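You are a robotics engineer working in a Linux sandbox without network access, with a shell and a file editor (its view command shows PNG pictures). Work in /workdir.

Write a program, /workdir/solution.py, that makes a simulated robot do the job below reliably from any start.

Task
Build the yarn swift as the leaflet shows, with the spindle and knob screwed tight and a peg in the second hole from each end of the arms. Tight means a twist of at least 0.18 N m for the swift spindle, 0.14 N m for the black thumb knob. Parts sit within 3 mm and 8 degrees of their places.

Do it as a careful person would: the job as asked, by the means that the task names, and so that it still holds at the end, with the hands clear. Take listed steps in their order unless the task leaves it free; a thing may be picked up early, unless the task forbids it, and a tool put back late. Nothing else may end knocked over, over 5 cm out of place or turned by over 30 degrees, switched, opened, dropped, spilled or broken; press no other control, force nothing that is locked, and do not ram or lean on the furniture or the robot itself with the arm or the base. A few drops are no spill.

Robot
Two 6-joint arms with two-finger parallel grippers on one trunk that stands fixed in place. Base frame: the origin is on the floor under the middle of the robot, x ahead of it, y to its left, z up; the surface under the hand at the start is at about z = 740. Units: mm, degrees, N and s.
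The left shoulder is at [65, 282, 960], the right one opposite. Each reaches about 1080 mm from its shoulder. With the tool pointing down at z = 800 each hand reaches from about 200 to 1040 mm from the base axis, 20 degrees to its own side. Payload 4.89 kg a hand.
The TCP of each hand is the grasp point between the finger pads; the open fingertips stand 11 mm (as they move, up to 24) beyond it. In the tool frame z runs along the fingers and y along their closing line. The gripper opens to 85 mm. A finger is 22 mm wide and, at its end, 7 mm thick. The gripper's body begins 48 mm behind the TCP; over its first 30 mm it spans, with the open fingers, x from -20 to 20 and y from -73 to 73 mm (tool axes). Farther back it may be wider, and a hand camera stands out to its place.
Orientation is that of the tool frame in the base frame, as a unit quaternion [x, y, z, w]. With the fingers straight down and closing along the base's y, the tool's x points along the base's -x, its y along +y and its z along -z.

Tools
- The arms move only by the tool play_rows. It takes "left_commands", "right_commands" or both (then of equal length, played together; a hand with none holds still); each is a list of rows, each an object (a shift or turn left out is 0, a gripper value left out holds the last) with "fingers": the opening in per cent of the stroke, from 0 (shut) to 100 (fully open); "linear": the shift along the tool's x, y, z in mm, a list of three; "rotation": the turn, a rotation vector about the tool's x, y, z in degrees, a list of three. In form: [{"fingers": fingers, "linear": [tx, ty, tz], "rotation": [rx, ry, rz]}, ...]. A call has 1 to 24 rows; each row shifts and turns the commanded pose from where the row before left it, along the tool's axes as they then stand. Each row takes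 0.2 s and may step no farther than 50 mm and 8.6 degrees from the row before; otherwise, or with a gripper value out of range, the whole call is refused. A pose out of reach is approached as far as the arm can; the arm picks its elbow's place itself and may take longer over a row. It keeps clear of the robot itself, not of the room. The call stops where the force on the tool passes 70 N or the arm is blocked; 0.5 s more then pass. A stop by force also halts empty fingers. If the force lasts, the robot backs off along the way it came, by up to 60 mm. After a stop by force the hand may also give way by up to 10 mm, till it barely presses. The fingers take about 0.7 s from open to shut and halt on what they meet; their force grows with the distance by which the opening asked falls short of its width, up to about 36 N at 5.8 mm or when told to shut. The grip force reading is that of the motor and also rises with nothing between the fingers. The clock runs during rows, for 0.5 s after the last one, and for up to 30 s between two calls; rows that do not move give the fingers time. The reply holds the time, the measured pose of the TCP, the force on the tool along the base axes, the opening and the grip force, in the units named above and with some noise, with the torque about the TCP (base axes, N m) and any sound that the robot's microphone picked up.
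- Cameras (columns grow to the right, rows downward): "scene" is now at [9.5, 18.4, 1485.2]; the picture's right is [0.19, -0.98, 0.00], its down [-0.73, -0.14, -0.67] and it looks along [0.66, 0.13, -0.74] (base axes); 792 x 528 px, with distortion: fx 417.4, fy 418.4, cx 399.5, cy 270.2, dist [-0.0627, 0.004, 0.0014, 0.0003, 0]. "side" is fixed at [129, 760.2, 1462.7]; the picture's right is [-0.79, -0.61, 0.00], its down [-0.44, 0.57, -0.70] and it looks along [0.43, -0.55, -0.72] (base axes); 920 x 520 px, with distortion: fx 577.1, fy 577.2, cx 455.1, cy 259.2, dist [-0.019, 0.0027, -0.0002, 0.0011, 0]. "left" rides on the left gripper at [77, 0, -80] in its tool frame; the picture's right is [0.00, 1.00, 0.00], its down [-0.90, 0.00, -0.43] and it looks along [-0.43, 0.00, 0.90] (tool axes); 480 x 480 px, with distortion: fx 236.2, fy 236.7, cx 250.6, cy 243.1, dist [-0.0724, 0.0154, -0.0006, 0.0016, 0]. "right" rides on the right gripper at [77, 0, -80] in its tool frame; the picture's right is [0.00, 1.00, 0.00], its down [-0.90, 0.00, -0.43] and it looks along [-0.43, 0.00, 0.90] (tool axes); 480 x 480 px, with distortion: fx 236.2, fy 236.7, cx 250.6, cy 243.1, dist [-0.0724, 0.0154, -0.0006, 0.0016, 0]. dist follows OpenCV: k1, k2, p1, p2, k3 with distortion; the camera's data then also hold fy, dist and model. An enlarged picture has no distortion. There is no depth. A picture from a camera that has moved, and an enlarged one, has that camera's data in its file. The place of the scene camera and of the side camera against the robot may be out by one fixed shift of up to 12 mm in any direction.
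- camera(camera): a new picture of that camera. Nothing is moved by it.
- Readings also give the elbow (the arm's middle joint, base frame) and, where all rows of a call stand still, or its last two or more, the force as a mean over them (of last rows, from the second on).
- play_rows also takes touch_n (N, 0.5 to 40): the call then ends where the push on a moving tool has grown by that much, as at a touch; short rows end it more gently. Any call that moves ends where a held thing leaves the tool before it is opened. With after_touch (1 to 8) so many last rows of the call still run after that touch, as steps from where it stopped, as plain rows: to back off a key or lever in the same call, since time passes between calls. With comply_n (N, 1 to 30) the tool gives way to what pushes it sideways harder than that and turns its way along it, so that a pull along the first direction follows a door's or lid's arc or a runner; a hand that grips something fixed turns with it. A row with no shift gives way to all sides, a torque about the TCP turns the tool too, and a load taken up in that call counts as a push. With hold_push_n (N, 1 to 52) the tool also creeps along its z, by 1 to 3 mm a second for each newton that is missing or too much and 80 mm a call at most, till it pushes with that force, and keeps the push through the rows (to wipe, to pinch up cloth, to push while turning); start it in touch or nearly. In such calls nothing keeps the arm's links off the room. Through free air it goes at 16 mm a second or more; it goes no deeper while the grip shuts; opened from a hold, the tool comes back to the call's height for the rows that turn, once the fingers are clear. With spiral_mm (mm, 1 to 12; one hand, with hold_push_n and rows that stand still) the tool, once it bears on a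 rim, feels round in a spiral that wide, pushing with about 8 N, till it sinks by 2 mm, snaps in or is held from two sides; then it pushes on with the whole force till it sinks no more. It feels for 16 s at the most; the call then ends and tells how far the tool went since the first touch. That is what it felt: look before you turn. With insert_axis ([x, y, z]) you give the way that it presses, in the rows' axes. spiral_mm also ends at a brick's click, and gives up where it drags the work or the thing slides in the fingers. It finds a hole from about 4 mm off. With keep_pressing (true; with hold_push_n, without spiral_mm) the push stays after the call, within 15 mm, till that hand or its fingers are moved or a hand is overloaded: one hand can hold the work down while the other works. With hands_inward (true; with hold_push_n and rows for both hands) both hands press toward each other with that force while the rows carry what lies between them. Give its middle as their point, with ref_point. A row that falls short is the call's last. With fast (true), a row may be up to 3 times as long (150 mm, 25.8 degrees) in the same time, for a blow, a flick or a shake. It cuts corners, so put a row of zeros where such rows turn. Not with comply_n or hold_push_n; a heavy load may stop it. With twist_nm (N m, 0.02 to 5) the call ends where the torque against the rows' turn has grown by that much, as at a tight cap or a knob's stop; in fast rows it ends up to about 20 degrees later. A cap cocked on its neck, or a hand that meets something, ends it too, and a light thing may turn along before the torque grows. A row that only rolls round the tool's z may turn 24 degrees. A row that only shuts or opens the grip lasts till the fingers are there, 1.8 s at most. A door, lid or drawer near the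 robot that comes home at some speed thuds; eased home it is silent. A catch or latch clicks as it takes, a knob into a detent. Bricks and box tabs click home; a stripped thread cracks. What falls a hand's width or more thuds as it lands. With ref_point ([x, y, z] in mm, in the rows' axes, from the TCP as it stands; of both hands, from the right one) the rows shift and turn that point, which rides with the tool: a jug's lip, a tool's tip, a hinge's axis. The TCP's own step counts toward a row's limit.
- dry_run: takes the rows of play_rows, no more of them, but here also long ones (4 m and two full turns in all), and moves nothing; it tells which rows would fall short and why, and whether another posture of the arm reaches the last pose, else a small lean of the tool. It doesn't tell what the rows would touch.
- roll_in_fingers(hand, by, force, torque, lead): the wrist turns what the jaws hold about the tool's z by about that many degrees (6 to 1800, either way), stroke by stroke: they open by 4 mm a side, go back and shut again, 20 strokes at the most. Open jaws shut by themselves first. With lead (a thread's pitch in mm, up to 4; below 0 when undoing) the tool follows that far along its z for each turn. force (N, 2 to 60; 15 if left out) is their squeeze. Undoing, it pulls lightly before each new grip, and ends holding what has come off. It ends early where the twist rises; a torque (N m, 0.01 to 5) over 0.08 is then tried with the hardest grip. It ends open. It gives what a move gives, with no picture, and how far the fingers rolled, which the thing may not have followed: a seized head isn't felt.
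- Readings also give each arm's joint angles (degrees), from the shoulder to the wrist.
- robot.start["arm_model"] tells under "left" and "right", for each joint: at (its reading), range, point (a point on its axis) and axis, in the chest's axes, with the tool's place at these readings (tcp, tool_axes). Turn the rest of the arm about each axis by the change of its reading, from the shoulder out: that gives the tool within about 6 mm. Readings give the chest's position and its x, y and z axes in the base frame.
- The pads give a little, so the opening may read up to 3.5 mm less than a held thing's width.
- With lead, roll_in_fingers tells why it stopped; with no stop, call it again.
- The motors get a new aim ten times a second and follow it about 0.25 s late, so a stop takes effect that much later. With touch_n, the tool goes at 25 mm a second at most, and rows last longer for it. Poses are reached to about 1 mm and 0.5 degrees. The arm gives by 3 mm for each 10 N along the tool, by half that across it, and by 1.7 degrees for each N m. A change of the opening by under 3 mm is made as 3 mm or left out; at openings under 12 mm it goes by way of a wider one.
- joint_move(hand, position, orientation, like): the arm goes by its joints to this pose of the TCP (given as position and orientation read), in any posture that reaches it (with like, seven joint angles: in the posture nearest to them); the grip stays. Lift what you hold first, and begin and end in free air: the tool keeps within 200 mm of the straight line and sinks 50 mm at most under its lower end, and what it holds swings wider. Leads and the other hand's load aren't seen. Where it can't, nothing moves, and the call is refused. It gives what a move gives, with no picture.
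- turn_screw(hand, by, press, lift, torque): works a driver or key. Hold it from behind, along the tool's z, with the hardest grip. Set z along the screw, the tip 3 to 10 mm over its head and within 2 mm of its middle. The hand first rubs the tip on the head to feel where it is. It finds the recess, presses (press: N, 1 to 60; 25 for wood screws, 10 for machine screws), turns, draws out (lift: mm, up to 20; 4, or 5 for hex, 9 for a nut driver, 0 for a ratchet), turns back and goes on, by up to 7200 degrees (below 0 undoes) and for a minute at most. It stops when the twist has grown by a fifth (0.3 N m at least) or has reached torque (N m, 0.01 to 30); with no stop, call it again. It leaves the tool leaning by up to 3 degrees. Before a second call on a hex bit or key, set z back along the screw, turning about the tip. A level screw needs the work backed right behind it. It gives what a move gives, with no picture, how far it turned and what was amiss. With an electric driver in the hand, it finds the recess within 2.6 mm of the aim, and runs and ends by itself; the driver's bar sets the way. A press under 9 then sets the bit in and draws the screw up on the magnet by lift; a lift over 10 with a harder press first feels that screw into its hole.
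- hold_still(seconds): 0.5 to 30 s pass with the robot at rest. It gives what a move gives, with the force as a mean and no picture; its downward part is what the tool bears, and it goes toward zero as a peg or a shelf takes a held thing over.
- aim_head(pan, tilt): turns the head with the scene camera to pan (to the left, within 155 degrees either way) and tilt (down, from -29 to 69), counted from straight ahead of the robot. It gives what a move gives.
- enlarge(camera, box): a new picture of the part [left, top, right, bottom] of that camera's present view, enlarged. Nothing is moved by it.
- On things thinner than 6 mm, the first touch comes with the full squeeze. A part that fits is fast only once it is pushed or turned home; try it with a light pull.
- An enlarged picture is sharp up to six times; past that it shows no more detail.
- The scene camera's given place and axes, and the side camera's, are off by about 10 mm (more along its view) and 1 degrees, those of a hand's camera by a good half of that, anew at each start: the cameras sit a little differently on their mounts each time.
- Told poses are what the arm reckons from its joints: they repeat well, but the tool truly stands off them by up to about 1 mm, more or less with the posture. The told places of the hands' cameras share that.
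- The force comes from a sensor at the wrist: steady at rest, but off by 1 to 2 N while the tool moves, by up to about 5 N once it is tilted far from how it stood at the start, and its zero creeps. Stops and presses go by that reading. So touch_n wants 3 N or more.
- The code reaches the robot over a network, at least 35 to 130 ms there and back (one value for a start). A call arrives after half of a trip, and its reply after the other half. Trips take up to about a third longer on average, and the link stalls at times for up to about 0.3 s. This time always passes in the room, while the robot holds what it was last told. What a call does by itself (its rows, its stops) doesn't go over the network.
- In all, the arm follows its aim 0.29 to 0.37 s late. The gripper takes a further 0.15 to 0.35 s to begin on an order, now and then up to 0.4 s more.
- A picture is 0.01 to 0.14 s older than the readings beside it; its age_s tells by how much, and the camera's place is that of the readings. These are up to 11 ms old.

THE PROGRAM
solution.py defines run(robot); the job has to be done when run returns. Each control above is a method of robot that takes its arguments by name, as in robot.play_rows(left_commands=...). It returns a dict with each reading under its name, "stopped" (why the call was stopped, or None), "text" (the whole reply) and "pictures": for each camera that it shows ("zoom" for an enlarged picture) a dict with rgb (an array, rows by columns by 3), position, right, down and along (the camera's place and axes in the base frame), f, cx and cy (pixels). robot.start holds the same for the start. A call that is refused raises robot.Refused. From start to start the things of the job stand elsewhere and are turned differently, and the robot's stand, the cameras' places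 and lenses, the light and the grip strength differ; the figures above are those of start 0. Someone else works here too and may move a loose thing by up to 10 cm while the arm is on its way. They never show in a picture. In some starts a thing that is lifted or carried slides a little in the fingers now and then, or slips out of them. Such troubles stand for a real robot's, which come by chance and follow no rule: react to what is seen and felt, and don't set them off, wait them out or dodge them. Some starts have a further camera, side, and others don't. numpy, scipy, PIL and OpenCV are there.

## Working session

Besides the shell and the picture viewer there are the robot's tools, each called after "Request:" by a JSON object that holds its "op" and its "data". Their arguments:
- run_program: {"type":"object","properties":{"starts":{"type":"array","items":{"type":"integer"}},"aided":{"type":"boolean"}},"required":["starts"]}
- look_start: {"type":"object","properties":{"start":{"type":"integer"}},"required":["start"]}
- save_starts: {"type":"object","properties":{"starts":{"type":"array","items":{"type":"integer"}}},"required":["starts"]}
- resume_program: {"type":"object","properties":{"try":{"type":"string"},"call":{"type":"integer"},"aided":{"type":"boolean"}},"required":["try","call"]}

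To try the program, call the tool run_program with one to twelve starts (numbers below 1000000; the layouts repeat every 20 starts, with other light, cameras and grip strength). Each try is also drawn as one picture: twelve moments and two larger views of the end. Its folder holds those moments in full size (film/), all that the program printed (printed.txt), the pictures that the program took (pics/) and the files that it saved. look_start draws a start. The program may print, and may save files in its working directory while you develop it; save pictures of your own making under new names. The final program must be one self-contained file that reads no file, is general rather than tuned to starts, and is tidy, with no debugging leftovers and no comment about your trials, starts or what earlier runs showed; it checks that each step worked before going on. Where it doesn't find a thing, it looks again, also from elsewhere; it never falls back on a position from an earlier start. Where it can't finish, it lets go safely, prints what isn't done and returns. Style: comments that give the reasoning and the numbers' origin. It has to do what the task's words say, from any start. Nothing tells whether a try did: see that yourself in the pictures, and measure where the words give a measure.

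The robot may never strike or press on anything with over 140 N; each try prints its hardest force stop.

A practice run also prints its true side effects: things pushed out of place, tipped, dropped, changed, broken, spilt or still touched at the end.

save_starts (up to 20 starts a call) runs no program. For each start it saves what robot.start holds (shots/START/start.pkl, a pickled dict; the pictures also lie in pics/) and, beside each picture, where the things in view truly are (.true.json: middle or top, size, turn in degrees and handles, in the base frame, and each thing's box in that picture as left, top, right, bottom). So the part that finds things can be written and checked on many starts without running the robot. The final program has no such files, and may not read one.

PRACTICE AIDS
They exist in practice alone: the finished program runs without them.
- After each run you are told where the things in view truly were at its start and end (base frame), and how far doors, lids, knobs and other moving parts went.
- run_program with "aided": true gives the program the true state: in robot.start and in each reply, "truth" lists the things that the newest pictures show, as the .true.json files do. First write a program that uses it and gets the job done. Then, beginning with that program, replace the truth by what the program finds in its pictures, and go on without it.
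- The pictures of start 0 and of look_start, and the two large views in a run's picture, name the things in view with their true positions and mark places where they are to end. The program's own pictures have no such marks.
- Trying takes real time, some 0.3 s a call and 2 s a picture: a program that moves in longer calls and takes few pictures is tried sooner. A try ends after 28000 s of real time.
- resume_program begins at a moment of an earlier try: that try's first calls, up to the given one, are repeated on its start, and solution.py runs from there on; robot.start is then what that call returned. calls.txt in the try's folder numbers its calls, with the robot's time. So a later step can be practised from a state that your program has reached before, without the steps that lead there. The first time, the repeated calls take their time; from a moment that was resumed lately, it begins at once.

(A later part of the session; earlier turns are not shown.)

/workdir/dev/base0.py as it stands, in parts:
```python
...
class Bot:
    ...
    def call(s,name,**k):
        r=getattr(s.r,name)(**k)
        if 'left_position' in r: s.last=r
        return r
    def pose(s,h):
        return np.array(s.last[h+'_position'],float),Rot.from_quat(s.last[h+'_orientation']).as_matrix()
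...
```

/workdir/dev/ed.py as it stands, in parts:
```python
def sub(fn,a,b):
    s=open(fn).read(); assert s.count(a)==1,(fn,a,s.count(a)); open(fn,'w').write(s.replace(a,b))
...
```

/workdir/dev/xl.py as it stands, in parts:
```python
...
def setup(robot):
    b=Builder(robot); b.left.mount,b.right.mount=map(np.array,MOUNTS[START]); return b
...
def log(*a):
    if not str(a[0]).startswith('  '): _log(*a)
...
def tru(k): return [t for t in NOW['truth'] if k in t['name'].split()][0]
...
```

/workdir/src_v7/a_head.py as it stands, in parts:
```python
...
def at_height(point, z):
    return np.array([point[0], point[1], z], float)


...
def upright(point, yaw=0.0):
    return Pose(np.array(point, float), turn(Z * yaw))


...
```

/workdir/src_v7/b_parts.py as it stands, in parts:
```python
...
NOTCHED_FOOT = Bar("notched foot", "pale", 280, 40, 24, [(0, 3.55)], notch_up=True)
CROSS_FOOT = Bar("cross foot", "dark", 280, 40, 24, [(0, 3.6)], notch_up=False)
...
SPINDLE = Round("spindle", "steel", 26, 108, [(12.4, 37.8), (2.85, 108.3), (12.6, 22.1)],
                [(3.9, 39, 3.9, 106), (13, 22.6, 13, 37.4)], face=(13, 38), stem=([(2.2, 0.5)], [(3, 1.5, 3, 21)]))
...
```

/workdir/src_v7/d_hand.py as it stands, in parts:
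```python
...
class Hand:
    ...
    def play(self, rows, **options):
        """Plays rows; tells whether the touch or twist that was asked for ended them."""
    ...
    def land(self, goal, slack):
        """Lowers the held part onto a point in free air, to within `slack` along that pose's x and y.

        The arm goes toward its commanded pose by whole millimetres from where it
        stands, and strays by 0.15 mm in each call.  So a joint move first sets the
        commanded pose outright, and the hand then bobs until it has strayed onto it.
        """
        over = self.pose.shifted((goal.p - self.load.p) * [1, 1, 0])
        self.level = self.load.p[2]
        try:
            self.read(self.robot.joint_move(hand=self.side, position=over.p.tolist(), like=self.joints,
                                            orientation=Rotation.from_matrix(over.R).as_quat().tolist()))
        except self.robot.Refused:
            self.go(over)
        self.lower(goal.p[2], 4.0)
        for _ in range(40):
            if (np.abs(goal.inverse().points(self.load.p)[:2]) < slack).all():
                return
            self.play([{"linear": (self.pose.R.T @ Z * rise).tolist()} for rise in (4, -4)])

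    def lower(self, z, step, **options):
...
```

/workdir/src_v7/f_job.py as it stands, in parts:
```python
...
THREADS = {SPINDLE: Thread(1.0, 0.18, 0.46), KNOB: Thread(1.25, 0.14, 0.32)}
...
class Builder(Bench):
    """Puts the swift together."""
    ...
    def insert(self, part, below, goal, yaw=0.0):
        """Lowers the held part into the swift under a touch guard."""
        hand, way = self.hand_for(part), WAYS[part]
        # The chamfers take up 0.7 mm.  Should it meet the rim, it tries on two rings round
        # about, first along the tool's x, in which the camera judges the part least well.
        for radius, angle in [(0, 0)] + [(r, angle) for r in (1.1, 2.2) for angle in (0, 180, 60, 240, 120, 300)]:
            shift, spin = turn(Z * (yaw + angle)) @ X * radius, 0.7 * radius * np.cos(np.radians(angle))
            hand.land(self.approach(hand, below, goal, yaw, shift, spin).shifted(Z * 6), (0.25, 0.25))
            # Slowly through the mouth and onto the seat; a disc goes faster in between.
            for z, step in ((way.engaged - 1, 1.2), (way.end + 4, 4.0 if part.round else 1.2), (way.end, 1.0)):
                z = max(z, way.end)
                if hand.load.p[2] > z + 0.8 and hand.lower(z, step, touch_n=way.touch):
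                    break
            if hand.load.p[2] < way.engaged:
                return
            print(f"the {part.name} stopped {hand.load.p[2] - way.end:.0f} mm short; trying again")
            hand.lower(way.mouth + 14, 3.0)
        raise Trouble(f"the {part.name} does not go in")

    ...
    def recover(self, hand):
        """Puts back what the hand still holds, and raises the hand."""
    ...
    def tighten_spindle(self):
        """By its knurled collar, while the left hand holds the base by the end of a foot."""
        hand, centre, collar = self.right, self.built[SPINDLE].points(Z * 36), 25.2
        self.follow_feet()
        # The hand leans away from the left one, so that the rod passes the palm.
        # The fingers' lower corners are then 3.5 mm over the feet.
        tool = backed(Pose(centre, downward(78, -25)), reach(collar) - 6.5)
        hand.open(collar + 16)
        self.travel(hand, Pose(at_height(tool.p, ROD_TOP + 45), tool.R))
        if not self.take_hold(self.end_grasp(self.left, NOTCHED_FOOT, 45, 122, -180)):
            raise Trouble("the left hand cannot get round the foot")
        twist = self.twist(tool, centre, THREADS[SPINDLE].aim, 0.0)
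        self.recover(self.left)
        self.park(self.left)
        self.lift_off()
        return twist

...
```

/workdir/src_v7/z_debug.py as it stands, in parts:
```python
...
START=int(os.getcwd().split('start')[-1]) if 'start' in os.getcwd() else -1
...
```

```bash
cd /workdir && sed -n 341,660p src/e_bench.py
```

```text
    def standing_grasps(self, part, pose, lean=0.0, stations=(BESIDE_NOTCH,)):
        """Ways to take a bar, or a round part that stands, as (cost, pose of the fingertips, width, margin).

        lean is the least angle by which the fingers are to point away from the
        camera, which adds to the hand's reach; stations are places along a bar.
        """
        width, levels = GRIPS[part]
        if part.round:
            pitches = (-lean, -lean - 10) if part.tall else (0, 10, -10, 20, -20)
            ways = [(abs(pitch + lean) / 6 + abs(aside) / 2, aside, yaw, pitch) for yaw in range(-180, 180, 10)
                    for pitch in pitches for aside in ((0,) if part.tall else (0, 4, -4))]
            margins = (9,) if part.tall else (8, 5)
        else:
            double, frame = part.rolled(pose.roll)
            pose, width, levels = pose @ frame, double.width, np.add(levels, double.height - part.height)
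            ways = [(abs(pitch) / 5 + rank, station, yaw, pitch) for rank, station in enumerate(stations)
                    for yaw in (0, 180) for pitch in (0, -8, -16)]
            margins = (6, 4, 2.5)
        for cost, aside, yaw, pitch in ways:
            for level in levels:
                # Pitched fingers dip one corner, so they are held that much higher.
                place = turn(Z * yaw) @ [aside, 0, level + 11 * np.sin(np.radians(abs(pitch)))]
                tips = pose @ Pose(place, downward(yaw, pitch))
                corners = tips.points([[x, y * (width / 2 + 12), 0] for x in (-11, 11) for y in (-1, 1)])
                if corners[:, 2].min() > TABLE + 0.7:
                    for margin in margins:
                        yield cost + (level - levels[0]) / 3 + (margins[0] - margin) / 3, tips, width, margin

    def fallen_grasps(self, part, pose, slanted):
        """Ways to take a round part however it lies: slanted, or else from above."""
        floor = max(pose.points(part.body())[:, 2].min(), TABLE)
        # Along a spindle or peg, the first stretch leaves its lower end in view.
        stations = (60, 50, 72, 84) + (() if slanted else (97,)) if part.tall else (part.height / 2,)
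        stations += (30,) * (part is PEG and not slanted)
        if abs(pose.tilt - 90) > 75:
            ways = [(0, yaw) for yaw in range(-120, 121, 15)]
        else:  # taken askew, a long part turns into line as the fingers shut
            ways = [(abs(skew) / 8, heading(pose.axis) + skew + back) for back in ((0,) if slanted else (0, 180))
                    for skew in ((0, 20, -20) if part.tall and not slanted else (0,))]
        for rank, station in enumerate(stations):
            for cost, yaw in ways:
                for pitch in (SLANT,) if slanted else (0, 15, -15, 30, -30, 45):
                    tips = backed(Pose(pose.points(Z * station), downward(yaw, pitch)), -1.5 if slanted else -7)
                    tips = tips.shifted(Z * max(floor + 1.2 + 11 * np.sin(np.radians(abs(pitch))) - tips.p[2], 0))
                    for margin in (9,) if cost else (8, 4):
                        yield cost + rank + abs(pitch) / 15 + abs(8 - margin) / 3, tips, GRIPS[part][0], margin

    def board_points(self):
        """Points on the boards; grey patches under 60 mm wide are something else."""
        board = self.relief == BOARD
        core = room_in(board, self.CELL) > 30
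        return self.GROUND[board & (room_in(~core, self.CELL) < 32)] + Z * BOARD

    def plan_grasp(self, hand, part, pose, grasps):
        """The plainest of those grasps that is in reach and leaves room round the hand; else None."""
        def near(points, least, most):
            distance = np.linalg.norm((points - pose.p)[:, :2], axis=1)
            return np.vstack([points[(distance >= least) & (distance < most)], [0, 0, 0]])

        body = pose.points(part.body())
        # A rod that passes through the part is no obstacle.
        points = near(self.obstacles(but=pose), 8 * (part.round and pose.tilt < 45), 350)
        edge = near(self.board_points(), 0, 150 * (part.round and body[:, 2].min() < TABLE + BOARD / 2))
        enough, options = 8.0 if part.round else 3.0, []
        for cost, tips, width, margin in grasps:
            tool, opening = backed(tips, reach(width)), width + 2 * margin
            excess = np.linalg.norm(hand.overreach(tool))
            if abs(yaw_of(tool)) <= 125 and excess < 12:
                room = min(clearance(tool, hand_boxes(opening), points), enough)
                off_board = min(clearance(tool, hand_boxes(opening)[:2], edge), 5)
                cost += sum(4 for other in self.tried if np.abs(other.p - tool.p).max() < 6
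                            and np.abs(other.R - tool.R).max() < 0.2)
                # The hand starts with its fingertips 16 mm over the part.
                lift = (body[:, 2].max() + 16 - tips.p[2]) / -tool.axis[2]
                options.append((1.5 * (room + off_board) - cost - abs(yaw_of(tool)) / 60 - excess / 3,
                                Grasp(hand, tool, width, opening, room, lift)))
        for _, grasp in sorted(options, key=lambda option: -option[0]):
            # The boxes are 2 mm larger than the hand.  The ways down and up have to be clear too.
            if grasp.room > -2 and all(
                    clearance(backed(grasp.tool, back).shifted(Z * up), hand_boxes(grasp.opening), points) > -2
                    for up in range(0, 180, 15) for back in (0, grasp.lift)):
                return grasp
        return None

    def pick(self, part, pose, grasp):
        if grasp is None:
            raise Trouble(f"the {part.name} lies so that it cannot be taken")
        hand, standing = grasp.hand, pose.tilt < 45
        self.use(hand)
        self.tried.append(grasp.tool)
        hand.open(grasp.opening)
        self.travel(hand, backed(grasp.tool, grasp.lift))
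        # It looks once more, in case the part has been moved meanwhile.
        seen, quality = fit(part if standing else part.bare, [hand.view_of(part, pose)], pose,
                            (5, 5, 0, 0, 0, 0 if part.round and standing else 2),
                            upright(middle(part, pose).p), effort=1000)
        if quality < GOOD:
            raise Trouble(f"the {part.name} is no longer where it was seen")
        tool = seen @ pose.inverse() @ grasp.tool
        hand.settle(backed(tool, grasp.lift))
        if hand.go(backed(tool, 7), 5.0, touch_n=6) or hand.go(tool, 1.5, touch_n=6):
            # A stop just short is at the board, on which the part then rests as well.
            if np.linalg.norm(hand.pose.p - tool.p) > (4 if standing else 7):
                hand.go(backed(tool, grasp.lift))
                raise Trouble(f"the fingers met something beside the {part.name}")
        hand.shut()
        if abs(hand.width - grasp.width) > 3:
            hand.open(grasp.opening)
            hand.go(backed(tool, grasp.lift))
            raise Trouble(f"the fingers missed the {part.name}")
        hand.take(part, seen)
        self.tried = []
        self.homes.setdefault(part, seen)
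        self.loose = [known for known in self.loose if known.pose is not pose]
        if part.tall and standing and abs(pose.p[2] - TABLE - SOCKETED) < 0.1:
            self.sockets.append(upright(at_height(pose.p, TABLE + BOARD)))
        else:
            self.lost.pop(part, None)
        # A spindle or peg can slide 60 mm and still be held; even then it has to be out of its socket.
        hand.go(hand.pose.shifted(Z * (40 if standing and not part.tall else 85)), 10.0)
        if standing and part.tall:
            hand.measure_slide()

    def let_go(self, hand):
        """Opens the fingers and draws them off the part."""
        part = hand.part
        top = hand.load.points(part.body())[:, 2].max()
        hand.open(max(part.width * part.round, hand.width) + 14)
        hand.go(hand.pose.shifted(Z * max(20, top + 42 - hand.pose.p[2])), 20.0)

    def set_down(self, hand, goal, yaw):
        """Sets the held part on the ground at `goal`, and lets go."""
        tool = hand.holding_pose(goal, yaw)
        self.travel(hand, tool.shifted(Z * 30))
        if not hand.go(tool.shifted(Z * 9), 5.0, touch_n=5):
            hand.go(tool.shifted(-Z * 4), 1.0, touch_n=4)
        self.let_go(hand)

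    def clear_place(self, hand):
        """A flat, bare place in reach of that hand, with nothing tall where the slanted right hand goes."""
        wish = self.built[NOTCHED_FOOT].p + ([-30, -330, 0] if hand is self.right else [-150, -250, 0])
        view, _ = self.survey(self.right, at_height(wish, TABLE + 330), SMALL)
        tall = self.obstacles()
        tall = tall[tall[:, 2] > TABLE + 35][::8]
        options = []
        for surface, ground in (("table", self.GROUND), ("board", self.GROUND + Z * BOARD)):
            room = room_in(look_up(view.mask(surface), view.project(ground)) > 0.5, self.CELL)
            for place, space in zip(ground[room > 25], room[room > 25]):
                way = tall - place
                blocked = ((np.abs(way[:, 0]) < 90) & (way[:, 1] > -260) & (way[:, 1] < 90)).any()
                blocked |= np.linalg.norm(place - hand.base) > 850
                options.append((min(space, 70) - 0.08 * np.linalg.norm(place - wish) - 100 * blocked, place))
        if not options:
            raise Trouble("there is no room to lay a part down")
        return max(options, key=lambda option: option[0])[1]

    def end_grasp(self, hand, bar, direction, station, spin=0.0):
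        """A grasp of the feet or the arms, by that one of the four ends which points nearest to `direction`."""
        end = min((self.built[bar] @ upright((0, 0, 0), quarter) for quarter in (0, 90, 180, 270)),
                  key=lambda pose: abs(wrap(pose.yaw - direction)))
        tool = backed(Pose(end.points([station, 0, 5]), downward(end.yaw + spin)), reach(bar.width))
        return Grasp(hand, tool, bar.width, bar.width + 16, None, 45)

    def take_hold(self, grasp):
        """Grips the swift; tells whether the fingers got round it."""
        hand = grasp.hand
        hand.open(grasp.opening)
        self.cross(hand, backed(grasp.tool, grasp.lift))
        if hand.go(grasp.tool, 4.0, touch_n=5):
            return False
        hand.shut()
        return abs(hand.width - grasp.width) < 3

    def move_swift(self, grasp, parts, angle=0.0, shift=0 * Z):
        """Takes hold of the swift and slowly turns or slides those parts of it."""
        hand, centre = grasp.hand, self.built[NOTCHED_FOOT].p
        self.park(self.other(hand))
        self.working = hand
        if self.take_hold(grasp):
            hand.play(hand.swing(centre, angle, shift, step=2.0))
            for part in parts:
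                self.built[part] = self.built[part].shifted(shift) @ upright((0, 0, 0), angle)
            self.pegs = {hole: upright(centre + shift, angle) @ pose.shifted(-centre)
                         for hole, pose in self.pegs.items()}
        hand.open(grasp.opening)
        hand.go(hand.pose.shifted(Z * 50))

    def make_room(self, part, pose):
        """Slides the swift away from a part that has rolled against it; tells whether that was possible."""
        body = pose.points(part.body())
        body = body[body[:, 2] < TABLE + 12]
        if not self.built or not len(body):
            return False
        swift = np.vstack([known.points(other.body()) for other, known in self.built.items()])
        feet, fallen = swift[swift[:, 2] < TABLE + 1], cKDTree(body[:, :2])
        others = cKDTree(np.vstack([known.points(other.body()) for _, other, known in self.loose if known is not pose]
                                   + [self.GROUND[room_in(self.relief == 0, self.CELL) == 0]]))

        def gap(shift):
            return min(fallen.query((feet + shift)[:, :2])[0].min(), 85)

        shifts = []
        for way in turn(Z * np.arange(0, 360, 10)[:, None]) @ X:
            for length in range(20, 130, 10):
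                if others.query(swift + way * length)[0].min() < 10 or gap(way * length) < gap(0) + 0.35 * length:
                    break
                shifts.append(way * length)
        bar = [bar for bar in BARS if bar in self.built][-1]
        grasps = [self.plan_grasp(hand, bar, self.built[bar], self.standing_grasps(
            bar, self.built[bar], stations=(55, -75, -100))) for hand in (self.left, self.right)]
        grasps = [grasp for grasp in grasps if grasp and grasp.room > 2]
        if not shifts or not grasps:
            return False
        # Farther than 820 from its base, the right hand would have to lean to the last hole.
        far = self.built[bar].p - self.right.base
        shift = max(shifts, key=lambda shift: gap(shift) - 0.05 * np.linalg.norm(shift)
                    - 0.4 * max(np.linalg.norm((far + shift)[:2]) - 820, 0))
        self.move_swift(grasps[0], list(self.built), shift=shift)
        return True

    def turn_over(self):
        """Rolls the bar in the left hand right way up, by passing it to the right hand and back.

        The hands meet at right angles round the bar, so each pass makes a quarter
        turn.  If the first is enough, they meet side by side for the second.
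        """
        part = self.left.part
        for giver, taker in ((self.left, self.right), (self.right, self.left)):
            grip = middle(part, giver.held).inverse()
            roll = (Pose(0 * Z, downward()) @ giver.held).roll
            step, end = int(np.clip(roll, -90, 90)), np.sign(grip.p[0])
            bar = upright((480, 0, TABLE + 220), 90 * end * giver.outward)
            self.cross(giver, Pose(bar.p, bar.R @ turn(X * (roll - step / 2))) @ grip)
            # The taker leans toward its own end of the bar, which keeps the wrists apart.
            double = part.rolled(roll - step)[0]
            tips = Pose(np.array([-end * BESIDE_NOTCH, 0, -2]), downward(90 - 90 * end, -20))
            tool = backed(Pose(bar.p, bar.R @ turn(X * step / 2)) @ tips, reach(double.width))
            taker.open(double.width + 30)
            self.cross(taker, backed(tool, 60).shifted(Y * taker.outward * 160))
            taker.go(backed(tool, 60), 25.0)
            if not taker.go(tool, 5.0, touch_n=6):
                taker.shut()
            if abs(taker.width - double.width) > 4:
                taker.open(double.width + 30)
                taker.go(backed(tool, 70))
                raise Trouble(f"the {part.name} could not be handed over")
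            taker.take(part, giver.load)
            giver.open(giver.width + 20)
            giver.go(backed(giver.pose, 60), 15.0)
            giver.go(giver.pose.shifted(Y * giver.outward * 200))
            self.working, taker.origin = taker, (self.homes[part], wrap(self.homes[part].yaw, 180))
        self.park(self.right)

    def lay_out(self, hand, place):
        """Sets a part that has been rescued down again, as near to upright as this grip allows."""
        part = hand.part
        if not part.round:
            home = self.homes[part]
            if hand.load.roll and abs(hand.held.inverse().p[0]) < BESIDE_NOTCH + 15:
                self.turn_over()
            roll = (Pose(0 * Z, downward()) @ hand.held).roll
            self.set_down(hand, home @ part.rolled(roll)[1].inverse(), wrap(home.yaw, 180))
        else:
            pitch = heading([-hand.held.axis[2], hand.held.axis[0]])  # of the hand, if the part stood
            if SLANT - 95 < pitch < SLANT and not part.tall:
                self.set_down(hand, upright(place), 0.0 if abs(pitch) < 25 else -90 * np.sign(pitch))
            else:
                self.set_down(hand, on_side(part, place + Z * part.width / 2, -90), 90 * np.sign(pitch))
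        self.lost[part] = hand.pose.p

    def fetch(self, part, lean):
        """Takes up a part so that it can be held upright.

        A round one that has fallen over is laid in a clear place with its top to
        the right, taken there at a slant and given a quarter turn.  One that is
        on its head takes two such turns.  What has rolled out of the right hand's
        reach is brought to the clear place by the left one.  A bar that lies badly
        goes back to its board first.
        """
        own, place = self.hand_for(part), None
        for _ in range(8):
            pose = self.find(part)
            ready = (place is not None and np.linalg.norm(middle(part, pose).p - place) < 70 and pose.axis[1] < -0.85)
            final, rescues = None, []
            if pose.tilt < 40:
                final = self.plan_grasp(own, part, pose, self.standing_grasps(part, pose, lean))
            elif ready and part.tall:
                final = self.plan_grasp(own, part, pose, self.fallen_grasps(part, pose, True))
            if final and (final.room > 2 or part not in self.lost) and not self.is_covered(part, pose):
                return self.pick(part, pose, final)
            if not part.round:
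                rescues = [self.plan_grasp(own, part, pose,
                                           self.standing_grasps(part, pose, stations=(BESIDE_NOTCH, 70, 100)))]
            elif pose.tilt > 40 or not part.tall:
                rescues = [self.plan_grasp(hand, part, pose, self.fallen_grasps(part, pose, ready or pose.tilt > 135))
                           for hand in (self.right, self.left)]
            grasp = max(filter(None, [final] + rescues), key=lambda grasp: min(grasp.room, 2), default=None)
            if (not grasp or grasp.room < 2 or self.is_covered(part, pose)) and self.make_room(part, pose):
                continue
            if grasp is final:
                return self.pick(part, pose, final)
            if part.round and place is None:
                place = self.clear_place(grasp.hand)
                self.note_loose(part, pose)
            self.pick(part, pose, grasp)
            self.lay_out(grasp.hand, place)
        raise Trouble(f"the {part.name} cannot be stood up")

    def is_covered(self, part, pose):
        """Whether a part would strike the swift's arms from below if it were lifted."""
        body, arms = pose.points(part.body()), self.arm_points()
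        below = body[body[:, 2] < arms[0, 2] - 5]
        return len(below) > 0 and cKDTree(arms[:, :2]).query(below[:, :2])[0].min() < 6
```

```bash
cd /workdir && cat build.sh xp.sh dev/ed.py src/z_debug.py; cat dev/t2_body.py; cat dev/xl.py
```

```text
cd /workdir/src; cat a_head.py b_parts.py c_vision.py d_hand.py e_bench.py f_job.py > ../solution.py
[ "$1" = clean ] || cat z_debug.py >> ../solution.py
[ "$1" = clean ] || [ -z "$1" ] || cat ../dev/$1.py >> ../solution.py
python3 -m py_compile ../solution.py && wc -l ../solution.py
cd /workdir; cat dev/xl.py dev/$1_body.py > dev/$1.py; sh build.sh $1
def sub(fn,a,b):
    s=open(fn).read(); assert s.count(a)==1,(fn,a,s.count(a)); open(fn,'w').write(s.replace(a,b))
def between(fn,a,b,new):
    s=open(fn).read(); i=s.index(a); j=s.index(b,i); open(fn,'w').write(s[:i]+new+s[j:])
A,P,V,H,B,J,D=['/workdir/src/'+f+'.py' for f in ('a_head','b_parts','c_vision','d_hand','e_bench','f_job','z_debug')]


# ---- practice-only instrumentation
import pickle, time, traceback, sys, os
np.set_printoptions(precision=1,suppress=True,linewidth=200)
LOG=open('log.txt','w'); NOW={'t':0,'calls':0,'n':0,'k':0}; FITS=open('fits00.pkl','wb')
def log(*a): 
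    _print('%6.1f c%d'%(NOW['t'],NOW['calls']),*a,file=LOG,flush=True)
_print=print
def print(*a):
    log('>>>',*a)
    if not str(a[0]).startswith('done') or 'pegs' in a[0]: _print('%.0f'%NOW['t'],*a)
def pp(p): return '%s tilt %.1f yaw %.1f'%(p.p,p.tilt,p.yaw if p.tilt<45 else heading(p.axis))
_View=View.__init__
def _v(self,picture,mount):
    _View(self,picture,mount); self.raw={k:v for k,v in picture.items() if k!='rgb'}; self.call=NOW['calls']; self.truth=NOW.get('truth',[])
View.__init__=_v
_correct=View.correct
def _c(self,mount): _correct(self,mount); self.mount=np.array(mount)
View.correct=_c
TRUE={'notched foot':'notched','cross foot':'cross','pale arm':'pale','dark arm':'dark','spacer':'spacer','nylon ring':'ring','brass washer':'washer','thumb knob':'knob','spindle':'spindle','peg':'peg'}
def err(part,pose):
    A=NOW.get('truth',[]); get=lambda k:[t for t in A if k in t['name'].split()]
    if part in (ROD_TIP,FOOT_HOLE,PEG_HOLE):
        P=[np.array(t['centre']) for t in get('spindle' if part is ROD_TIP else 'notched')] if part is not PEG_HOLE else [t['centre']+turn(Z*t['yaw'])@X*s*128 for t in get('pale')+get('dark') for s in (1,-1)]
        return '| ERR %s'%min(((pose.p-p)[:2] for p in P),key=np.linalg.norm) if P else ''
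    h={'peg':106,'spindle':108}.get(part.name,part.height)
    c=pose.points(Z*h/2); T=get(TRUE.get(part.name,'#'))
    if not T: return ''
    t=min(T,key=lambda t:np.linalg.norm(c-t['centre']))
    return '| ERR %s tilt %s'%(c-t['centre'],t['tilt'])+('' if part.round else ' dyaw %.1f'%wrap(pose.yaw-t['yaw'],180))
def dump(**d):
    global FITS
    if FITS.tell()>25e6: NOW['k']+=1; FITS=open('fits%02d.pkl'%NOW['k'],'wb')
    pickle.dump(d,FITS); FITS.flush()
def pack(v): return (v.raw,v.mount,v.call,cv2.imencode('.jpg',v.rgb.astype(np.uint8),[1,97,cv2.IMWRITE_JPEG_SAMPLING_FACTOR,cv2.IMWRITE_JPEG_SAMPLING_FACTOR_444])[1])
_fit=fit
def fit(part,views,guess,spread,frame=None,effort=2500):
    pose,q=_fit(part,views,guess,spread,frame,effort); who=sys._getframe(1).f_code.co_name
    if who not in('spot','calibrate'):
        NOW['n']+=1
        log('  fit#%d'%NOW['n'],who,part.name,'q %.2f'%q,pp(pose),'d',pose.p-guess.p,err(part,pose))
        name=[k+e for k,v in list(globals().items()) if isinstance(v,(Bar,Round)) for e,m in (('',v),('.bare',v.bare)) if m is part] or [part.name.upper()+'.lower_end(42)']
        dump(n=NOW['n'],who=who,part=name[0],views=[pack(v) for v in views],cams=[tuple(v.camera) for v in views],guess=tuple(guess),spread=spread,frame=frame and tuple(frame),pose=tuple(pose),q=q,effort=effort,truth=views[-1].truth)
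    return pose,q
_spot=spot
def spot(part,view,level,spread,lying=False,count=4):
    r=_spot(part,view,level,spread,lying,count); log('    spot',part.name,'lying' if lying else '%.0f'%level,['%.2f@%.0f,%.0f'%(m,*middle(part,p).p[:2]) for m,p in r[:5] if m>0.15]); return r
def wrap_method(cls,name,after):
    f=getattr(cls,name)
    def g(self,*a,**k):
        r=f(self,*a,**k); after(self,r,*a,**k); return r
    setattr(cls,name,g)
def _play(h,r,rows,**o):
    if 'twist_nm' in o or r: log('      ',h.side[0],o,'STOP' if r else '','p',h.pose.p,'yaw %.1f'%yaw_of(h.pose),'F',h.force,'Tz %.2f w %.1f'%(h.torque[2],h.width))
wrap_method(Hand,'play',_play)
def _survey(b,r,h,p,parts): NOW['n']+=1; log('  survey#%d'%NOW['n'],h.side,h.pose.p); dump(n=NOW['n'],who='survey',views=[pack(r[0])],truth=r[0].truth)
wrap_method(Bench,'survey',_survey)
_land=Hand.land
def _l(h,g,s):
    NOW['aim']=g.p; c=NOW['calls']; NOW['mute']=1; _land(h,g,s); NOW['mute']=0; log('       land off',np.array2string(h.load.p-g.p,precision=2),'calls',NOW['calls']-c)
Hand.land=_l
wrap_method(Builder,'twist',lambda b,r,*a:log('  twist %.2f'%r))
wrap_method(Hand,'lower',lambda h,r,z,step,**o:NOW.get('mute') or log('       lower %.1f off'%z,h.load.p-at_height(NOW['aim'],z),'STOP' if r else '',h.force))
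wrap_method(Hand,'feel',lambda h,r:log('       feel',r))
wrap_method(Hand,'shut',lambda h,r:log('  shut w',h.width,h.pose.p))
wrap_method(Builder,'follow_feet',lambda b,r:log('  yaws',[(k,t['yaw']) for k in ('notched','pale','spindle','knob') for t in NOW.get('truth',[]) if k in t['name'].split()]))
wrap_method(Bench,'calibrate',lambda b,r,h,f,d:log('  mount',h.side,np.round(h.mount,2).tolist(),pp(r)))
wrap_method(Bench,'plan_grasp',lambda b,r,h,part,pose,g:log('  no grasp',h.side,part.name,pp(pose)) if r is None else log('  grasp',h.side,part.name,pp(pose),'tool yaw %.0f pitch %.0f'%(yaw_of(r.tool),np.degrees(np.arcsin(r.tool.R[2,0]))),'open',r.opening,'room %.1f'%r.room))
wrap_method(Bench,'move_swift',lambda b,r,g,parts,angle=0,shift=0:log('  MOVED',angle,shift))
wrap_method(Hand,'measure_grip',lambda h,r:log('  held',h.held.p,'axis',h.held.R[:2,2]*57.3))
wrap_method(Builder,'watch',lambda b,r,*a:log('  held',b.right.held.p,'axis',b.right.held.R[:2,2]*57.3))
wrap_method(Builder,'choose_site',lambda b,r:log('  site',r))
wrap_method(Bench,'clear_place',lambda b,r,h:log('  clear place',r))
class Counted:
    def __init__(s,r): s.r=r; s.start=r.start; s.Refused=r.Refused
    def __getattr__(s,n):
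        def f(**k):
            try: r=getattr(s.r,n)(**k)
            except s.Refused as e: log('  REFUSED',n,e); raise
            NOW['calls']+=1; NOW['t']=r.get('t',NOW['t'])
            if r.get('truth'): NOW['truth']=r['truth']
            if r.get('stopped') and 'as was asked' not in r['stopped'] and 'torque grew' not in r['stopped']: log('  STOPPED',r['stopped'][:200])
            extra=[l for l in r['text'].split('\n') if n=='play_rows' and not l.startswith(('left','right','t:','chest','head','stopped'))]
            if extra: log('  TEXT',[e[:200] for e in extra])
            return r
        return f
START=int(os.getcwd().split('start')[-1]) if 'start' in os.getcwd() else -1
_run=run
def run(robot):
    t0=time.time(); c0=time.process_time()
    try: _run(Counted(robot))
    except Exception: log(traceback.format_exc()); raise
    finally: log('real',time.time()-t0,'cpu',time.process_time()-c0)
def _run(robot):
    b=setup(robot); L,R=b.left,b.right; b.working=R
    c=np.array([603.1,99.1,778.]); foot=upright(at_height(c,740),45.0)
    def both(r):
        L.read(r); R.read(r); return r['stopped']
    def tw(h): return h.torque[2]-T0[h]+np.cross(h.pose.p-c,h.force-F0[h])[2]/1000
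    def rel():
        robot.enlarge(camera='right',box=[100,60,400,360]); return int(tru('notched')['yaw']-tru('spindle')['yaw']+73)
    R.open(41); R.go(Pose(at_height(c,ROD_TOP+45),downward(75,-25)))
    lt=backed(foot@Pose(np.array([122,0,5.]),downward(-180)),reach(40)); lt=Pose(lt.p,downward(-135))
    L.open(54); L.go(Pose(at_height(lt.p,1000)+[30,120,0],lt.R)); L.go(lt.shifted(Z*60+[30,60,0])); L.settle(lt.shifted(Z*40)); log('stop',L.go(lt,4.,touch_n=5)); L.shut()
    for pitch,inset,z in ((-25,6.5,778),(30,4,776),(45,6,779),(58,9,781)):
        c[2]=z
        tool=backed(Pose(c,downward(75 if pitch<0 else -90,pitch)),reach(25.2)-inset)
        R.go(Pose(at_height(R.pose.p,ROD_TOP+45),R.pose.R))
        if pitch==30: R.go(R.pose.shifted(-Y*160)); R.go(Pose(R.pose.p+Z*40,tool.R))
        R.go(Pose(at_height(tool.p,ROD_TOP+45),tool.R)); R.settle(tool.shifted(Z*20)); log('PITCH',pitch,R.go(tool,3.0,touch_n=6))
        both(robot.hold_still(seconds=3)); F0={L:L.force,R:R.force}; T0={L:L.torque[2],R:R.torque[2]}
        def regrip(): R.open(41); R.go(tool); R.shut()
        def loosen():
            for _ in range(4):
                a=rel()
                if a<=-6: break
                regrip(); R.play(R.swing(c,a+10,step=3.))
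            log('loose',rel())
        R.shut(); loosen(); regrip(); out=[]
        for k in range(14):
            both(robot.play_rows(right_commands=R.swing(c,-2.5))); out.append('%d,%d'%(100*tw(R),-100*tw(L))+'@%d'%rel())
        log('steps',' '.join(out))
        loosen(); out=[]
        for t in (.15,.25,.3,.35,.4,.5):
            regrip(); y=yaw_of(R.pose); s=both(robot.play_rows(right_commands=R.swing(c,-24,step=1.5),twist_nm=t)); out.append('%.2f:%s%.0f(%d)@%d'%(t,'S' if s else '-',y-yaw_of(R.pose),100*tw(R),rel()))
        log('twist',' '.join(out))
        loosen(); out=[]
        for k in range(3):
            regrip(); both(robot.play_rows(right_commands=R.swing(c,-32,step=8))); out.append('%d,%d'%(100*tw(R),-100*tw(L))+'@%d'%rel())
        log('fast',' '.join(out)); R.open(41); R.go(tool)

# ---- experiment helpers
MOUNTS={11:([5.77,-5.3,-11.25,-0.09,-0.28,0.69],[2.0,0.14,-4.01,-0.53,-0.14,-0.01]),3:([4.76,7.15,4.64,0.13,-0.03,0.53],[-5.25,-0.6,5.3,-0.38,-0.31,-0.37])}
MOUNTS.update({4: ([2.77, -4.42, -12.0, 0.14, -0.03, 0.1], [-6.22, -1.76, 1.27, 0.85, 0.19, -1.07]), 0: ([5.6, -2.39, -0.71, 0.08, 0.16, -0.18], [2.51, 1.9, 1.42, -0.22, 0.22, 0.09]), 8: ([8.1, 2.52, -0.26, -0.59, -0.41, 0.52], [-0.8, -0.79, 4.7, 0.08, -0.18, -0.57]), 9: ([1.13, 5.06, 5.75, -0.47, -0.22, 0.12], [-2.3, -8.97, 19.26, -0.11, -0.54, -0.21]), 2: ([1.39, -1.81, 0.2, -0.03, -0.39, 0.98], [-5.96, 2.87, -3.48, 0.49, -0.24, 0.18]), 6: ([-0.8, -0.04, -3.13, -0.2, 0.09, -0.31], [0.34, -3.4, 1.25, -0.46, 0.13, -0.44])})
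def setup(robot):
    b=Builder(robot); b.left.mount,b.right.mount=map(np.array,MOUNTS[START]); return b
def tr(tag=''):
    A=NOW.get('truth',[])
    s=' '.join('%s %s t%s y%s'%(k,[int(c) for c in t['centre']],int(t['tilt']),int(t['yaw'])) for k in ('notched','pale','dark','knob','peg') for t in A if k in t['name'].split())
    log(tag,s)
SHOT=[0]
def save(v,tag=''):
    SHOT[0]+=1; cv2.imwrite('x%03d.jpg'%SHOT[0],v.rgb[...,::-1].astype(np.uint8)); tr('x%03d %s'%(SHOT[0],tag))
def brief(tag=''):
    A=NOW.get('truth',[])
    s=' '.join('%s t%d y%d'%(k,t['tilt'],t['yaw']) for k in ('pale','dark') for t in A if k in t['name'].split())
    s+=' | '+' '.join('%s t%d'%([int(c) for c in t['centre']],t['tilt']) for t in A if 'peg' in t['name'] and t['centre'][1]>-200)
    log(tag,s)
def npegs(): return sum('peg' in t['name'] and t['centre'][2]>850 for t in NOW['truth'])
_log=log
def log(*a):
    if not str(a[0]).startswith('  '): _log(*a)
def sane():
    P=[t for t in NOW['truth'] if 'peg' in t['name']]
    return all(t['tilt']<4 and 864<t['centre'][2] for t in P)
class Lite(Hand):
    def __init__(s,robot,side,mount):
        s.robot,s.side=robot,side; s.outward=1 if side=='left' else -1; s.base=np.array([60.,420*s.outward,960.]); s.mount=np.array(mount); s.part=s.held=s.origin=None
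        s.read(robot.start); s.lens=None
    def glance(s): s.robot.enlarge(camera=s.side,box=[140,60,360,280])
def ball_box(L,p,size=60):
    v=View(L.robot.camera(camera='left')['pictures']['left'],L.mount) if L.lens is None else L.lens; L.lens=v
    u,w=v.project(np.array(p,float)); return [int(u-size/2),int(w-size/2),int(u+size/2),int(w+size/2)]
def film(L,box,n,pts):
    out=[]
    for k in range(n):
        v=View(L.robot.enlarge(camera='left',box=box)['pictures']['zoom'],L.mount); row=[]
        for p in pts:
            g=upright(p); pose,q=_fit(PEG,[v],g,(3,3,0,0,0,4),Pose(g.p,v.camera.R),effort=500)
            row.append(np.r_[pose.points(Z*97)-g.points(Z*97),q])
        out.append(np.concatenate(row))
    return np.array(out)
def pegs(): return [t for t in NOW['truth'] if 'peg' in t['name']]
def state(): return np.array([t['yaw'] for t in pegs()]+[t['yaw'] for t in NOW['truth'] if 'arm' in t['name'].split()])
def cycle_test(robot,n,choose,release,which=2,prepare=None):
    rng=np.random.default_rng(int(time.time())); L,R=Lite(robot,'left',MOUNTS[START][0]),Lite(robot,'right',MOUNTS[START][1])
    L.glance(); L.glance(); L.glance(); L.glance(); L.glance(); L.glance(); R.play([{"fingers":38}]); L.glance()
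    if not sane(): log('first release exploded'); return
    if prepare: prepare(L,R)
    for k in range(n):
        c=np.array(pegs()[which]['centre']); before=state()
        home=Pose(np.array([c[0]+0.8,c[1],883.]),downward())
        R.go(home,3.0); R.shut(); f0=R.force
        h,tilt,off=choose(rng); pivot=np.array([c[0],c[1],821.])
        T=turn(np.r_[tilt,0]); pose=Pose(pivot+T@(R.pose.p-pivot)+np.r_[off,h],T@R.pose.R)
        R.go(pose,1.0); f=R.force-f0; L.glance(); held=pegs()[which]; ok=sane()
        release(R); L.glance()
        d=wrap(state()-before) if len(state())==len(before) else 'x'
        log('%d h%.1f'%(k,h),'tilt',tilt,'off',off,'F',f,'held z%d t%d'%(held['centre'][2],held['tilt']),'d',d,'' if sane() else 'BOOM %s'%('after' if ok else 'while held'))
        if not sane(): return
def disc(rng,r): a=rng.uniform(0,7); return r*np.sqrt(rng.uniform())*np.array([np.cos(a),np.sin(a)])
def ring(rng,r): a=rng.uniform(0,7); return r*np.array([np.cos(a),np.sin(a)])

def scene_glance(L): L.glance=lambda:L.robot.camera(camera='scene')
def hold_arm(L,name,r,pitch=0,press=0,flip=0):
    T=[t for t in NOW['truth'] if name in t['name'].split() and 'arm' in t['name']][0]; yaw=T['yaw']
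    if np.sin(np.radians(yaw))<0: yaw=wrap(yaw+180)
    arm=upright(at_height(T['centre'],811),yaw)
    tool=backed(Pose(arm.points([r,0,4+11*abs(np.sin(np.radians(pitch)))]),downward(wrap(yaw+flip),pitch)),reach(34))
    L.open(50); L.go(Pose(at_height(tool.p,1000)+[0,120,0],tool.R)); L.go(Pose(at_height(tool.p,1000),tool.R)); L.go(tool.shifted(Z*30),20.); L.settle(tool.shifted(Z*25)); log('stop',L.go(tool,3.,touch_n=5),L.pose.p-tool.p)
    f=L.feel(); L.shut(); log('held',L.width,L.feel()-f)
    if press: L.go(L.pose.shifted(-Z*press),0.5); log('pressed',L.feel()-f)
    scene_glance(L); L.glance(); brief('holding')

def mine(R): 
    P=pegs(); return min(P,key=lambda t:np.linalg.norm((np.array(t['centre'])-R.pose.p)[:2])) if P else None
def bench(robot,n,conds,yaw=32,z=883.,fingers=32,seed=None):
    """conds: name -> f(rng,R,pivot) that poses the held peg and releases it. Goes on after booms."""
    rng=np.random.default_rng(seed or int(time.time())); L,R=Lite(robot,'left',MOUNTS[START][0]),Lite(robot,'right',MOUNTS[START][1]); NOW['L']=L
    for _ in range(6): L.glance()
    R.play([{"fingers":38}]); L.glance()
    R.play(R.roll(yaw)+[{"fingers":fingers}]); tally={k:[0,0] for k in conds}; names=list(conds)
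    for k in range(n):
        t=mine(R); c=np.array(t['centre'],float)
        if t['tilt']>4 or not 864<c[2]<869 or np.linalg.norm((c-R.pose.p)[:2])>25: log('lost',t['centre'],t['tilt']); break
        R.go(Pose(np.array([c[0]+0.8,c[1],z]),downward(yaw)),3.0); R.shut()
        name=names[k%len(names)]; n0=npegs()
        info=conds[name](rng,R,np.array([c[0],c[1],821.])); L.glance(); u=mine(R)
        boom=abs(wrap(u['yaw']-t['yaw']))>12 or u['tilt']>3 or u['centre'][2]>867
        tally[name][0]+=1; tally[name][1]+=boom
        log(k,name,info,'n',n0,'dyaw %d t%d z%d'%(wrap(u['yaw']-t['yaw']),u['tilt'],u['centre'][2]),'BOOM' if boom else '')
        for _ in range(8):
            if not boom: break
            R.shut(); R.robot.hold_still(seconds=3); L.glance(); t=mine(R)
            if R.width<10: break
            A=[a for a in NOW['truth'] if 'pale' in a['name'] and 'arm' in a['name']][0]
            hole=min((np.array(A['centre'])+turn(Z*A['yaw'])@X*s*128 for s in (1,-1)),key=lambda p:np.linalg.norm(p-R.pose.p))
            R.go(R.pose.shifted(Z*(867-t['centre'][2])),1.0)
            R.play([{"fingers":fingers}]); L.glance(); u=mine(R)
            boom=abs(wrap(u['yaw']-t['yaw']))>12 or u['tilt']>3 or u['centre'][2]>867
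            log('  '.strip()+'calm?',t['centre'],t['tilt'],'->',u['centre'],u['tilt'],'n',npegs(),boom)
    _print(tally); log(tally)
def posed(h,tilt,off=0.5,fingers=32):
    def f(g,R,pivot):
        t,o=ring(g,tilt),disc(g,off); T=turn(np.r_[t,0])
        R.go(Pose(pivot+T@(R.pose.p-pivot)+np.r_[o,h],T@R.pose.R),1.0); R.play([{"fingers":fingers}]); return '%s %s'%(t,o)
    return f

def from_truth(b):
    for k,part in (('notched',NOTCHED_FOOT),('cross',CROSS_FOOT),('spindle',SPINDLE),('spacer',SPACER),('ring',RING),('pale',PALE_ARM),('dark',DARK_ARM),('washer',WASHER),('knob',KNOB)):
        T=[t for t in NOW['truth'] if k in t['name'].split()] or [t for t in NOW['truth'] if 'pale' in t['name'].split()]
        b.built[part]=upright(at_height(T[0]['centre'],SEATS[part]),T[0]['yaw'])
    for h in [(a,e) for a in (PALE_ARM,DARK_ARM) for e in (1,-1)]: b.pegs[h]=b.hole(*h)
def full_swift(robot):
    global log
    log=_log
    b=setup(robot); b.working=b.right; b.right.play([{}]*4); b.right.open(32); b.right.go(b.right.pose.shifted(Z*90),20.); b.left.view(); from_truth(b); return b
MOUNTS[18]=([-0.35, 1.01, -0.8, 0.71, 0.0, -0.06],[5.65, -7.33, 1.57, -0.55, -0.56, 0.14])
def tru(k): return [t for t in NOW['truth'] if k in t['name'].split()][0]
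MOUNTS[67]=([3.24, 0.41, -3.77, 0.48, 0.12, -0.36],[5.6, -2.42, 1.17, -0.21, 0.01, 0.17])
MOUNTS[61]=([4.71, -1.18, -3.34, 0.32, 0.03, 0.49],[0.38, -5.05, -9.61, -0.28, 0.4, 0.03])
```

```bash
cd /workdir && cat > dev/e1.py <<'EOF'
from ed import *
sub(H,'''        stands, and strays by 0.15 mm in each call.  So a joint move first sets the
        commanded pose outright, and the hand then bobs until it has strayed onto it.
''','''        stands, and strays by 0.2 mm in each call.  So a joint move first sets the
        commanded pose outright, and the hand then makes small round trips until it
        has strayed onto it.
''')
sub(H,'''            self.play([{"linear": (self.pose.R.T @ Z * rise).tolist()} for rise in (4, -4)])
''','''            self.play([{"linear": (self.pose.R.T @ way).tolist()}
                       for way in ((0, 0, 4), (4, 4, 2), (-4, -4, -2), (0, 0, -4))])
''')
sub(J,'''        # The chamfers take up 0.7 mm.  Should it meet the rim, it tries on two rings round
        # about, first along the tool's x, in which the camera judges the part least well.
        for radius, angle in [(0, 0)] + [(r, angle) for r in (1.1, 2.2) for angle in (0, 180, 60, 240, 120, 300)]:
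''','''        # Play and chamfers take up 0.5 to 0.7 mm.  Should it meet the rim, it tries round
        # about, first along the tool's x, in which the camera judges the part least well.
        for radius, angle in ([(0, 0), (0.6, 0), (0.6, 180)]
                              + [(r, angle) for r in (1.1, 2.2) for angle in (60, 240, 120, 300, 0, 180)]):
''')
sub(J,'''        twist = self.twist(tool, centre, THREADS[SPINDLE].aim, 0.0)
        self.recover(self.left)
''','''        twist, aim = 0.0, THREADS[SPINDLE].aim
        for _ in range(3):  # weak fingers slip round before the aim, but gain a little with each go
            if twist < aim:
                twist = max(twist, self.twist(tool, centre, aim, 0.0))
        self.recover(self.left)
''')
EOF
cd dev && python3 e1.py && cd .. && cat > dev/t3_body.py <<'EOF'
def _run(robot):
    b=setup(robot); L,R=b.left,b.right; b.working=R
    c,yaw={61:((553.4,100.9),133),67:((555,-8.6),-135)}[START]
    b.built={NOTCHED_FOOT:upright(at_height(c,740),yaw),CROSS_FOOT:upright(at_height(c,740),yaw+90),SPINDLE:upright(at_height(c,742))}
    def rel():
        robot.enlarge(camera='right',box=[100,60,400,360]); return tru('notched')['yaw'],tru('spindle')['yaw']
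    log('start',rel(),R.pose.p,L.pose.p)
    f=Builder.twist
    def tw(self,tool,centre,aim,press):
        for k in range(6):
            r=f(self,tool,centre,aim,press); log('go',k,'%.2f'%r,rel())
        return 1.0
    Builder.twist=tw
    b.tighten_spindle()
    log('end',rel())
EOF
sh xp.sh t3; ls runs 2>/dev/null | tail -3; ls -d */048_* 2>/dev/null | head
```

```text
2376 ../solution.py
048_start70
048_start71
048_start73
runs/048_start61
runs/048_start62
runs/048_start63
runs/048_start64
runs/048_start65
runs/048_start66
runs/048_start67
runs/048_start70
runs/048_start71
runs/048_start73
```

Request:
{"op": "resume_program", "data": {"try": "048_start67", "call": 228, "aided": true}}

```text
start 67: the program ran to its end; ended at 587 s after 126 calls; force stops 0; side effects: none; picture: runs/049_start67/film.png
truly, at the start (base frame, mm): notched swift foot middle [604.0, -18.0, 752.0], turned -140.0 degrees; swift cross foot middle [595.0, 210.0, 758.0], turned 0.0 degrees; wooden spacer middle [491.0, -452.0, 757.0], turned 75.0 degrees; nylon bearing ring middle [424.0, -282.0, 748.0], turned -79.0 degrees; brass washer middle [426.0, -409.0, 747.0], turned -52.0 degrees; pale swift arm middle [551.0, 390.0, 755.0], turned 173.0 degrees; dark swift arm middle [595.0, 290.0, 755.0], turned 0.0 degrees; yarn peg middle [710.0, -275.0, 800.0], turned -90.0 degrees; yarn peg middle [710.0, -350.0, 800.0], turned -90.0 degrees; yarn peg middle [710.0, -425.0, 800.0], turned -90.0 degrees; yarn peg middle [630.0, -425.0, 800.0], turned -90.0 degrees; swift spindle middle [630.0, -275.0, 801.0], turned -90.0 degrees; black thumb knob middle [616.0, -381.0, 756.0], turned -156.0 degrees; parts board middle [595.0, -350.0, 754.0], turned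 -90.0 degrees; parts board middle [595.0, 290.0, 743.0], turned -90.0 degrees; leaflet middle [930.0, 52.0, 873.0], turned -81.0 degrees
truly, at the end (base frame, mm): notched swift foot middle [554.0, -9.0, 752.0], turned -135.0 degrees; swift cross foot middle [554.0, -8.0, 752.0], turned -45.0 degrees; wooden spacer middle [491.0, -452.0, 757.0], turned 75.0 degrees; nylon bearing ring middle [424.0, -282.0, 748.0], turned -79.0 degrees; brass washer middle [426.0, -409.0, 747.0], turned -52.0 degrees; pale swift arm middle [551.0, 390.0, 755.0], turned 173.0 degrees; dark swift arm middle [595.0, 290.0, 755.0], turned 0.0 degrees; yarn peg middle [710.0, -275.0, 800.0], turned -90.0 degrees; yarn peg middle [710.0, -350.0, 800.0], turned -90.0 degrees; yarn peg middle [710.0, -425.0, 800.0], turned -90.0 degrees; yarn peg middle [630.0, -425.0, 800.0], turned -90.0 degrees; swift spindle middle [554.0, -9.0, 796.0], turned -97.0 degrees; black thumb knob middle [616.0, -381.0, 756.0], turned -156.0 degrees; parts board middle [595.0, 290.0, 743.0], turned -90.0 degrees; parts board middle [595.0, -350.0, 754.0], turned -90.0 degrees; leaflet middle [930.0, 52.0, 873.0], turned -81.0 degrees
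```

```bash
cd /workdir && cat runs/049_start67/log.txt | cut -c1-200; grep -n "twist\|yaws\|tight" runs/048_start67/log.txt | cut -c1-170 | tail -30
```

```text
 418.6 c5 start (-135.0, -83.0) [599.5  -8.9 960. ] [ 556.6  329.3 1069. ]
 455.3 c27 go 0 0.48 (-135.0, -93.0)
 477.8 c45 go 1 0.43 (-135.0, -94.0)
 499.9 c62 go 2 0.47 (-135.0, -95.0)
 524.9 c82 go 3 0.45 (-135.0, -96.0)
 548.0 c100 go 4 0.40 (-135.0, -97.0)
 572.1 c119 go 5 0.40 (-135.0, -97.0)
 587.0 c126 end (-135.0, -97.0)
 587.0 c126 real 264.8927495479584 cpu 1.0503018439999998
86: 288.2 c170        r {'twist_nm': 0.3}  p [554.2  -8.8 822.3] yaw -120.3 F [ 1.3 -2.6  3. ] Tz 0.04 w 8.0
88: 318.9 c186        r {'twist_nm': 0.12}  p [554.5  -9.2 820.5] yaw -120.3 F [-0.5 -0.5 -0.4] Tz 0.05 w 8.0
89: 330.3 c191        r {'twist_nm': 0.12}  p [554.4  -9.  819.8] yaw -120.0 F [ 0.  -0.4 -0.4] Tz 0.02 w 7.7
90: 342.6 c196        r {'twist_nm': 0.12}  p [554.7  -8.6 819.3] yaw -120.3 F [-0.3 -0.8  2.5] Tz 0.04 w 7.7
91: 353.9 c201        r {'twist_nm': 0.12}  p [554.6  -8.6 818.7] yaw -120.3 F [-0.6 -0.8  2.7] Tz 0.03 w 8.0
92: 365.6 c206        r {'twist_nm': 0.12}  p [554.5  -9.1 818.2] yaw -120.3 F [-0.5 -0.5  1.3] Tz 0.02 w 8.0
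93: 378.4 c211        r {'twist_nm': 0.12}  p [554.6  -8.9 816.6] yaw -120.2 F [-0.8  0.   3.6] Tz 0.03 w 8.0
94: 390.5 c216        r {'twist_nm': 0.12}  p [554.7  -8.7 816.2] yaw -120.2 F [-0.5 -0.1  3.1] Tz 0.03 w 8.0
95: 407.9 c221        r {'twist_nm': 0.07} STOP p [554.6  -8.8 815.7] yaw -41.5 F [-0.5  0.  -0.3] Tz -0.03 w 7.7
98: 415.7 c228   yaws [('notched', -135.0), ('pale', 173.0), ('spindle', -83.0), ('knob', -156.0)]
103: 457.0 c251   twist 0.37
105: 475.5 c261 >>> the spindle is tight at 0.37 N m
328: 954.0 c546        r {'twist_nm': 0.3}  p [554.9  -1.8 875.1] yaw -120.0 F [-4.8 -1.2  1.9] Tz 0.08 w 30.1
330: 982.8 c562        r {'twist_nm': 0.12}  p [552.1  -6.5 872. ] yaw -120.3 F [-0.9 -0.6  0.9] Tz 0.03 w 30.1
331: 995.1 c567        r {'twist_nm': 0.12}  p [552.3  -6.2 870.8] yaw -119.9 F [-0.2 -0.4  3.3] Tz 0.04 w 29.4
332:1006.8 c572        r {'twist_nm': 0.12}  p [552.2  -6.4 869.7] yaw -120.3 F [-0.7  0.2 -0.5] Tz 0.05 w 30.1
333:1019.6 c577        r {'twist_nm': 0.12}  p [553.3  -5.4 869. ] yaw -119.6 F [0.8 1.4 0.4] Tz 0.04 w 30.1
334:1032.1 c582        r {'twist_nm': 0.12}  p [552.   -7.  868.2] yaw -120.2 F [-1.6 -3.7  1.1] Tz 0.07 w 30.1
335:1044.0 c587        r {'twist_nm': 0.12}  p [552.7  -6.6 866.9] yaw -120.3 F [-0.5 -0.3 -0.4] Tz 0.04 w 30.1
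336:1065.8 c593        r {'twist_nm': 0.07}  p [552.6  -6.3 866.7] yaw -119.7 F [-1.6 -1.7  3. ] Tz 0.02 w 30.1
337:1077.3 c598        r {'twist_nm': 0.07} STOP p [552.7  -6.1 867. ] yaw 96.2 F [-0.6 -0.4  0. ] Tz -0.06 w 29.4
342:1114.1 c624   twist 0.33
344:1118.3 c628   yaws [('notched', -136.0), ('pale', -146.0), ('spindle', -104.0), ('knob', -35.0)]
346:1122.5 c632 >>> the thumb knob is tight at 0.33 N m
```

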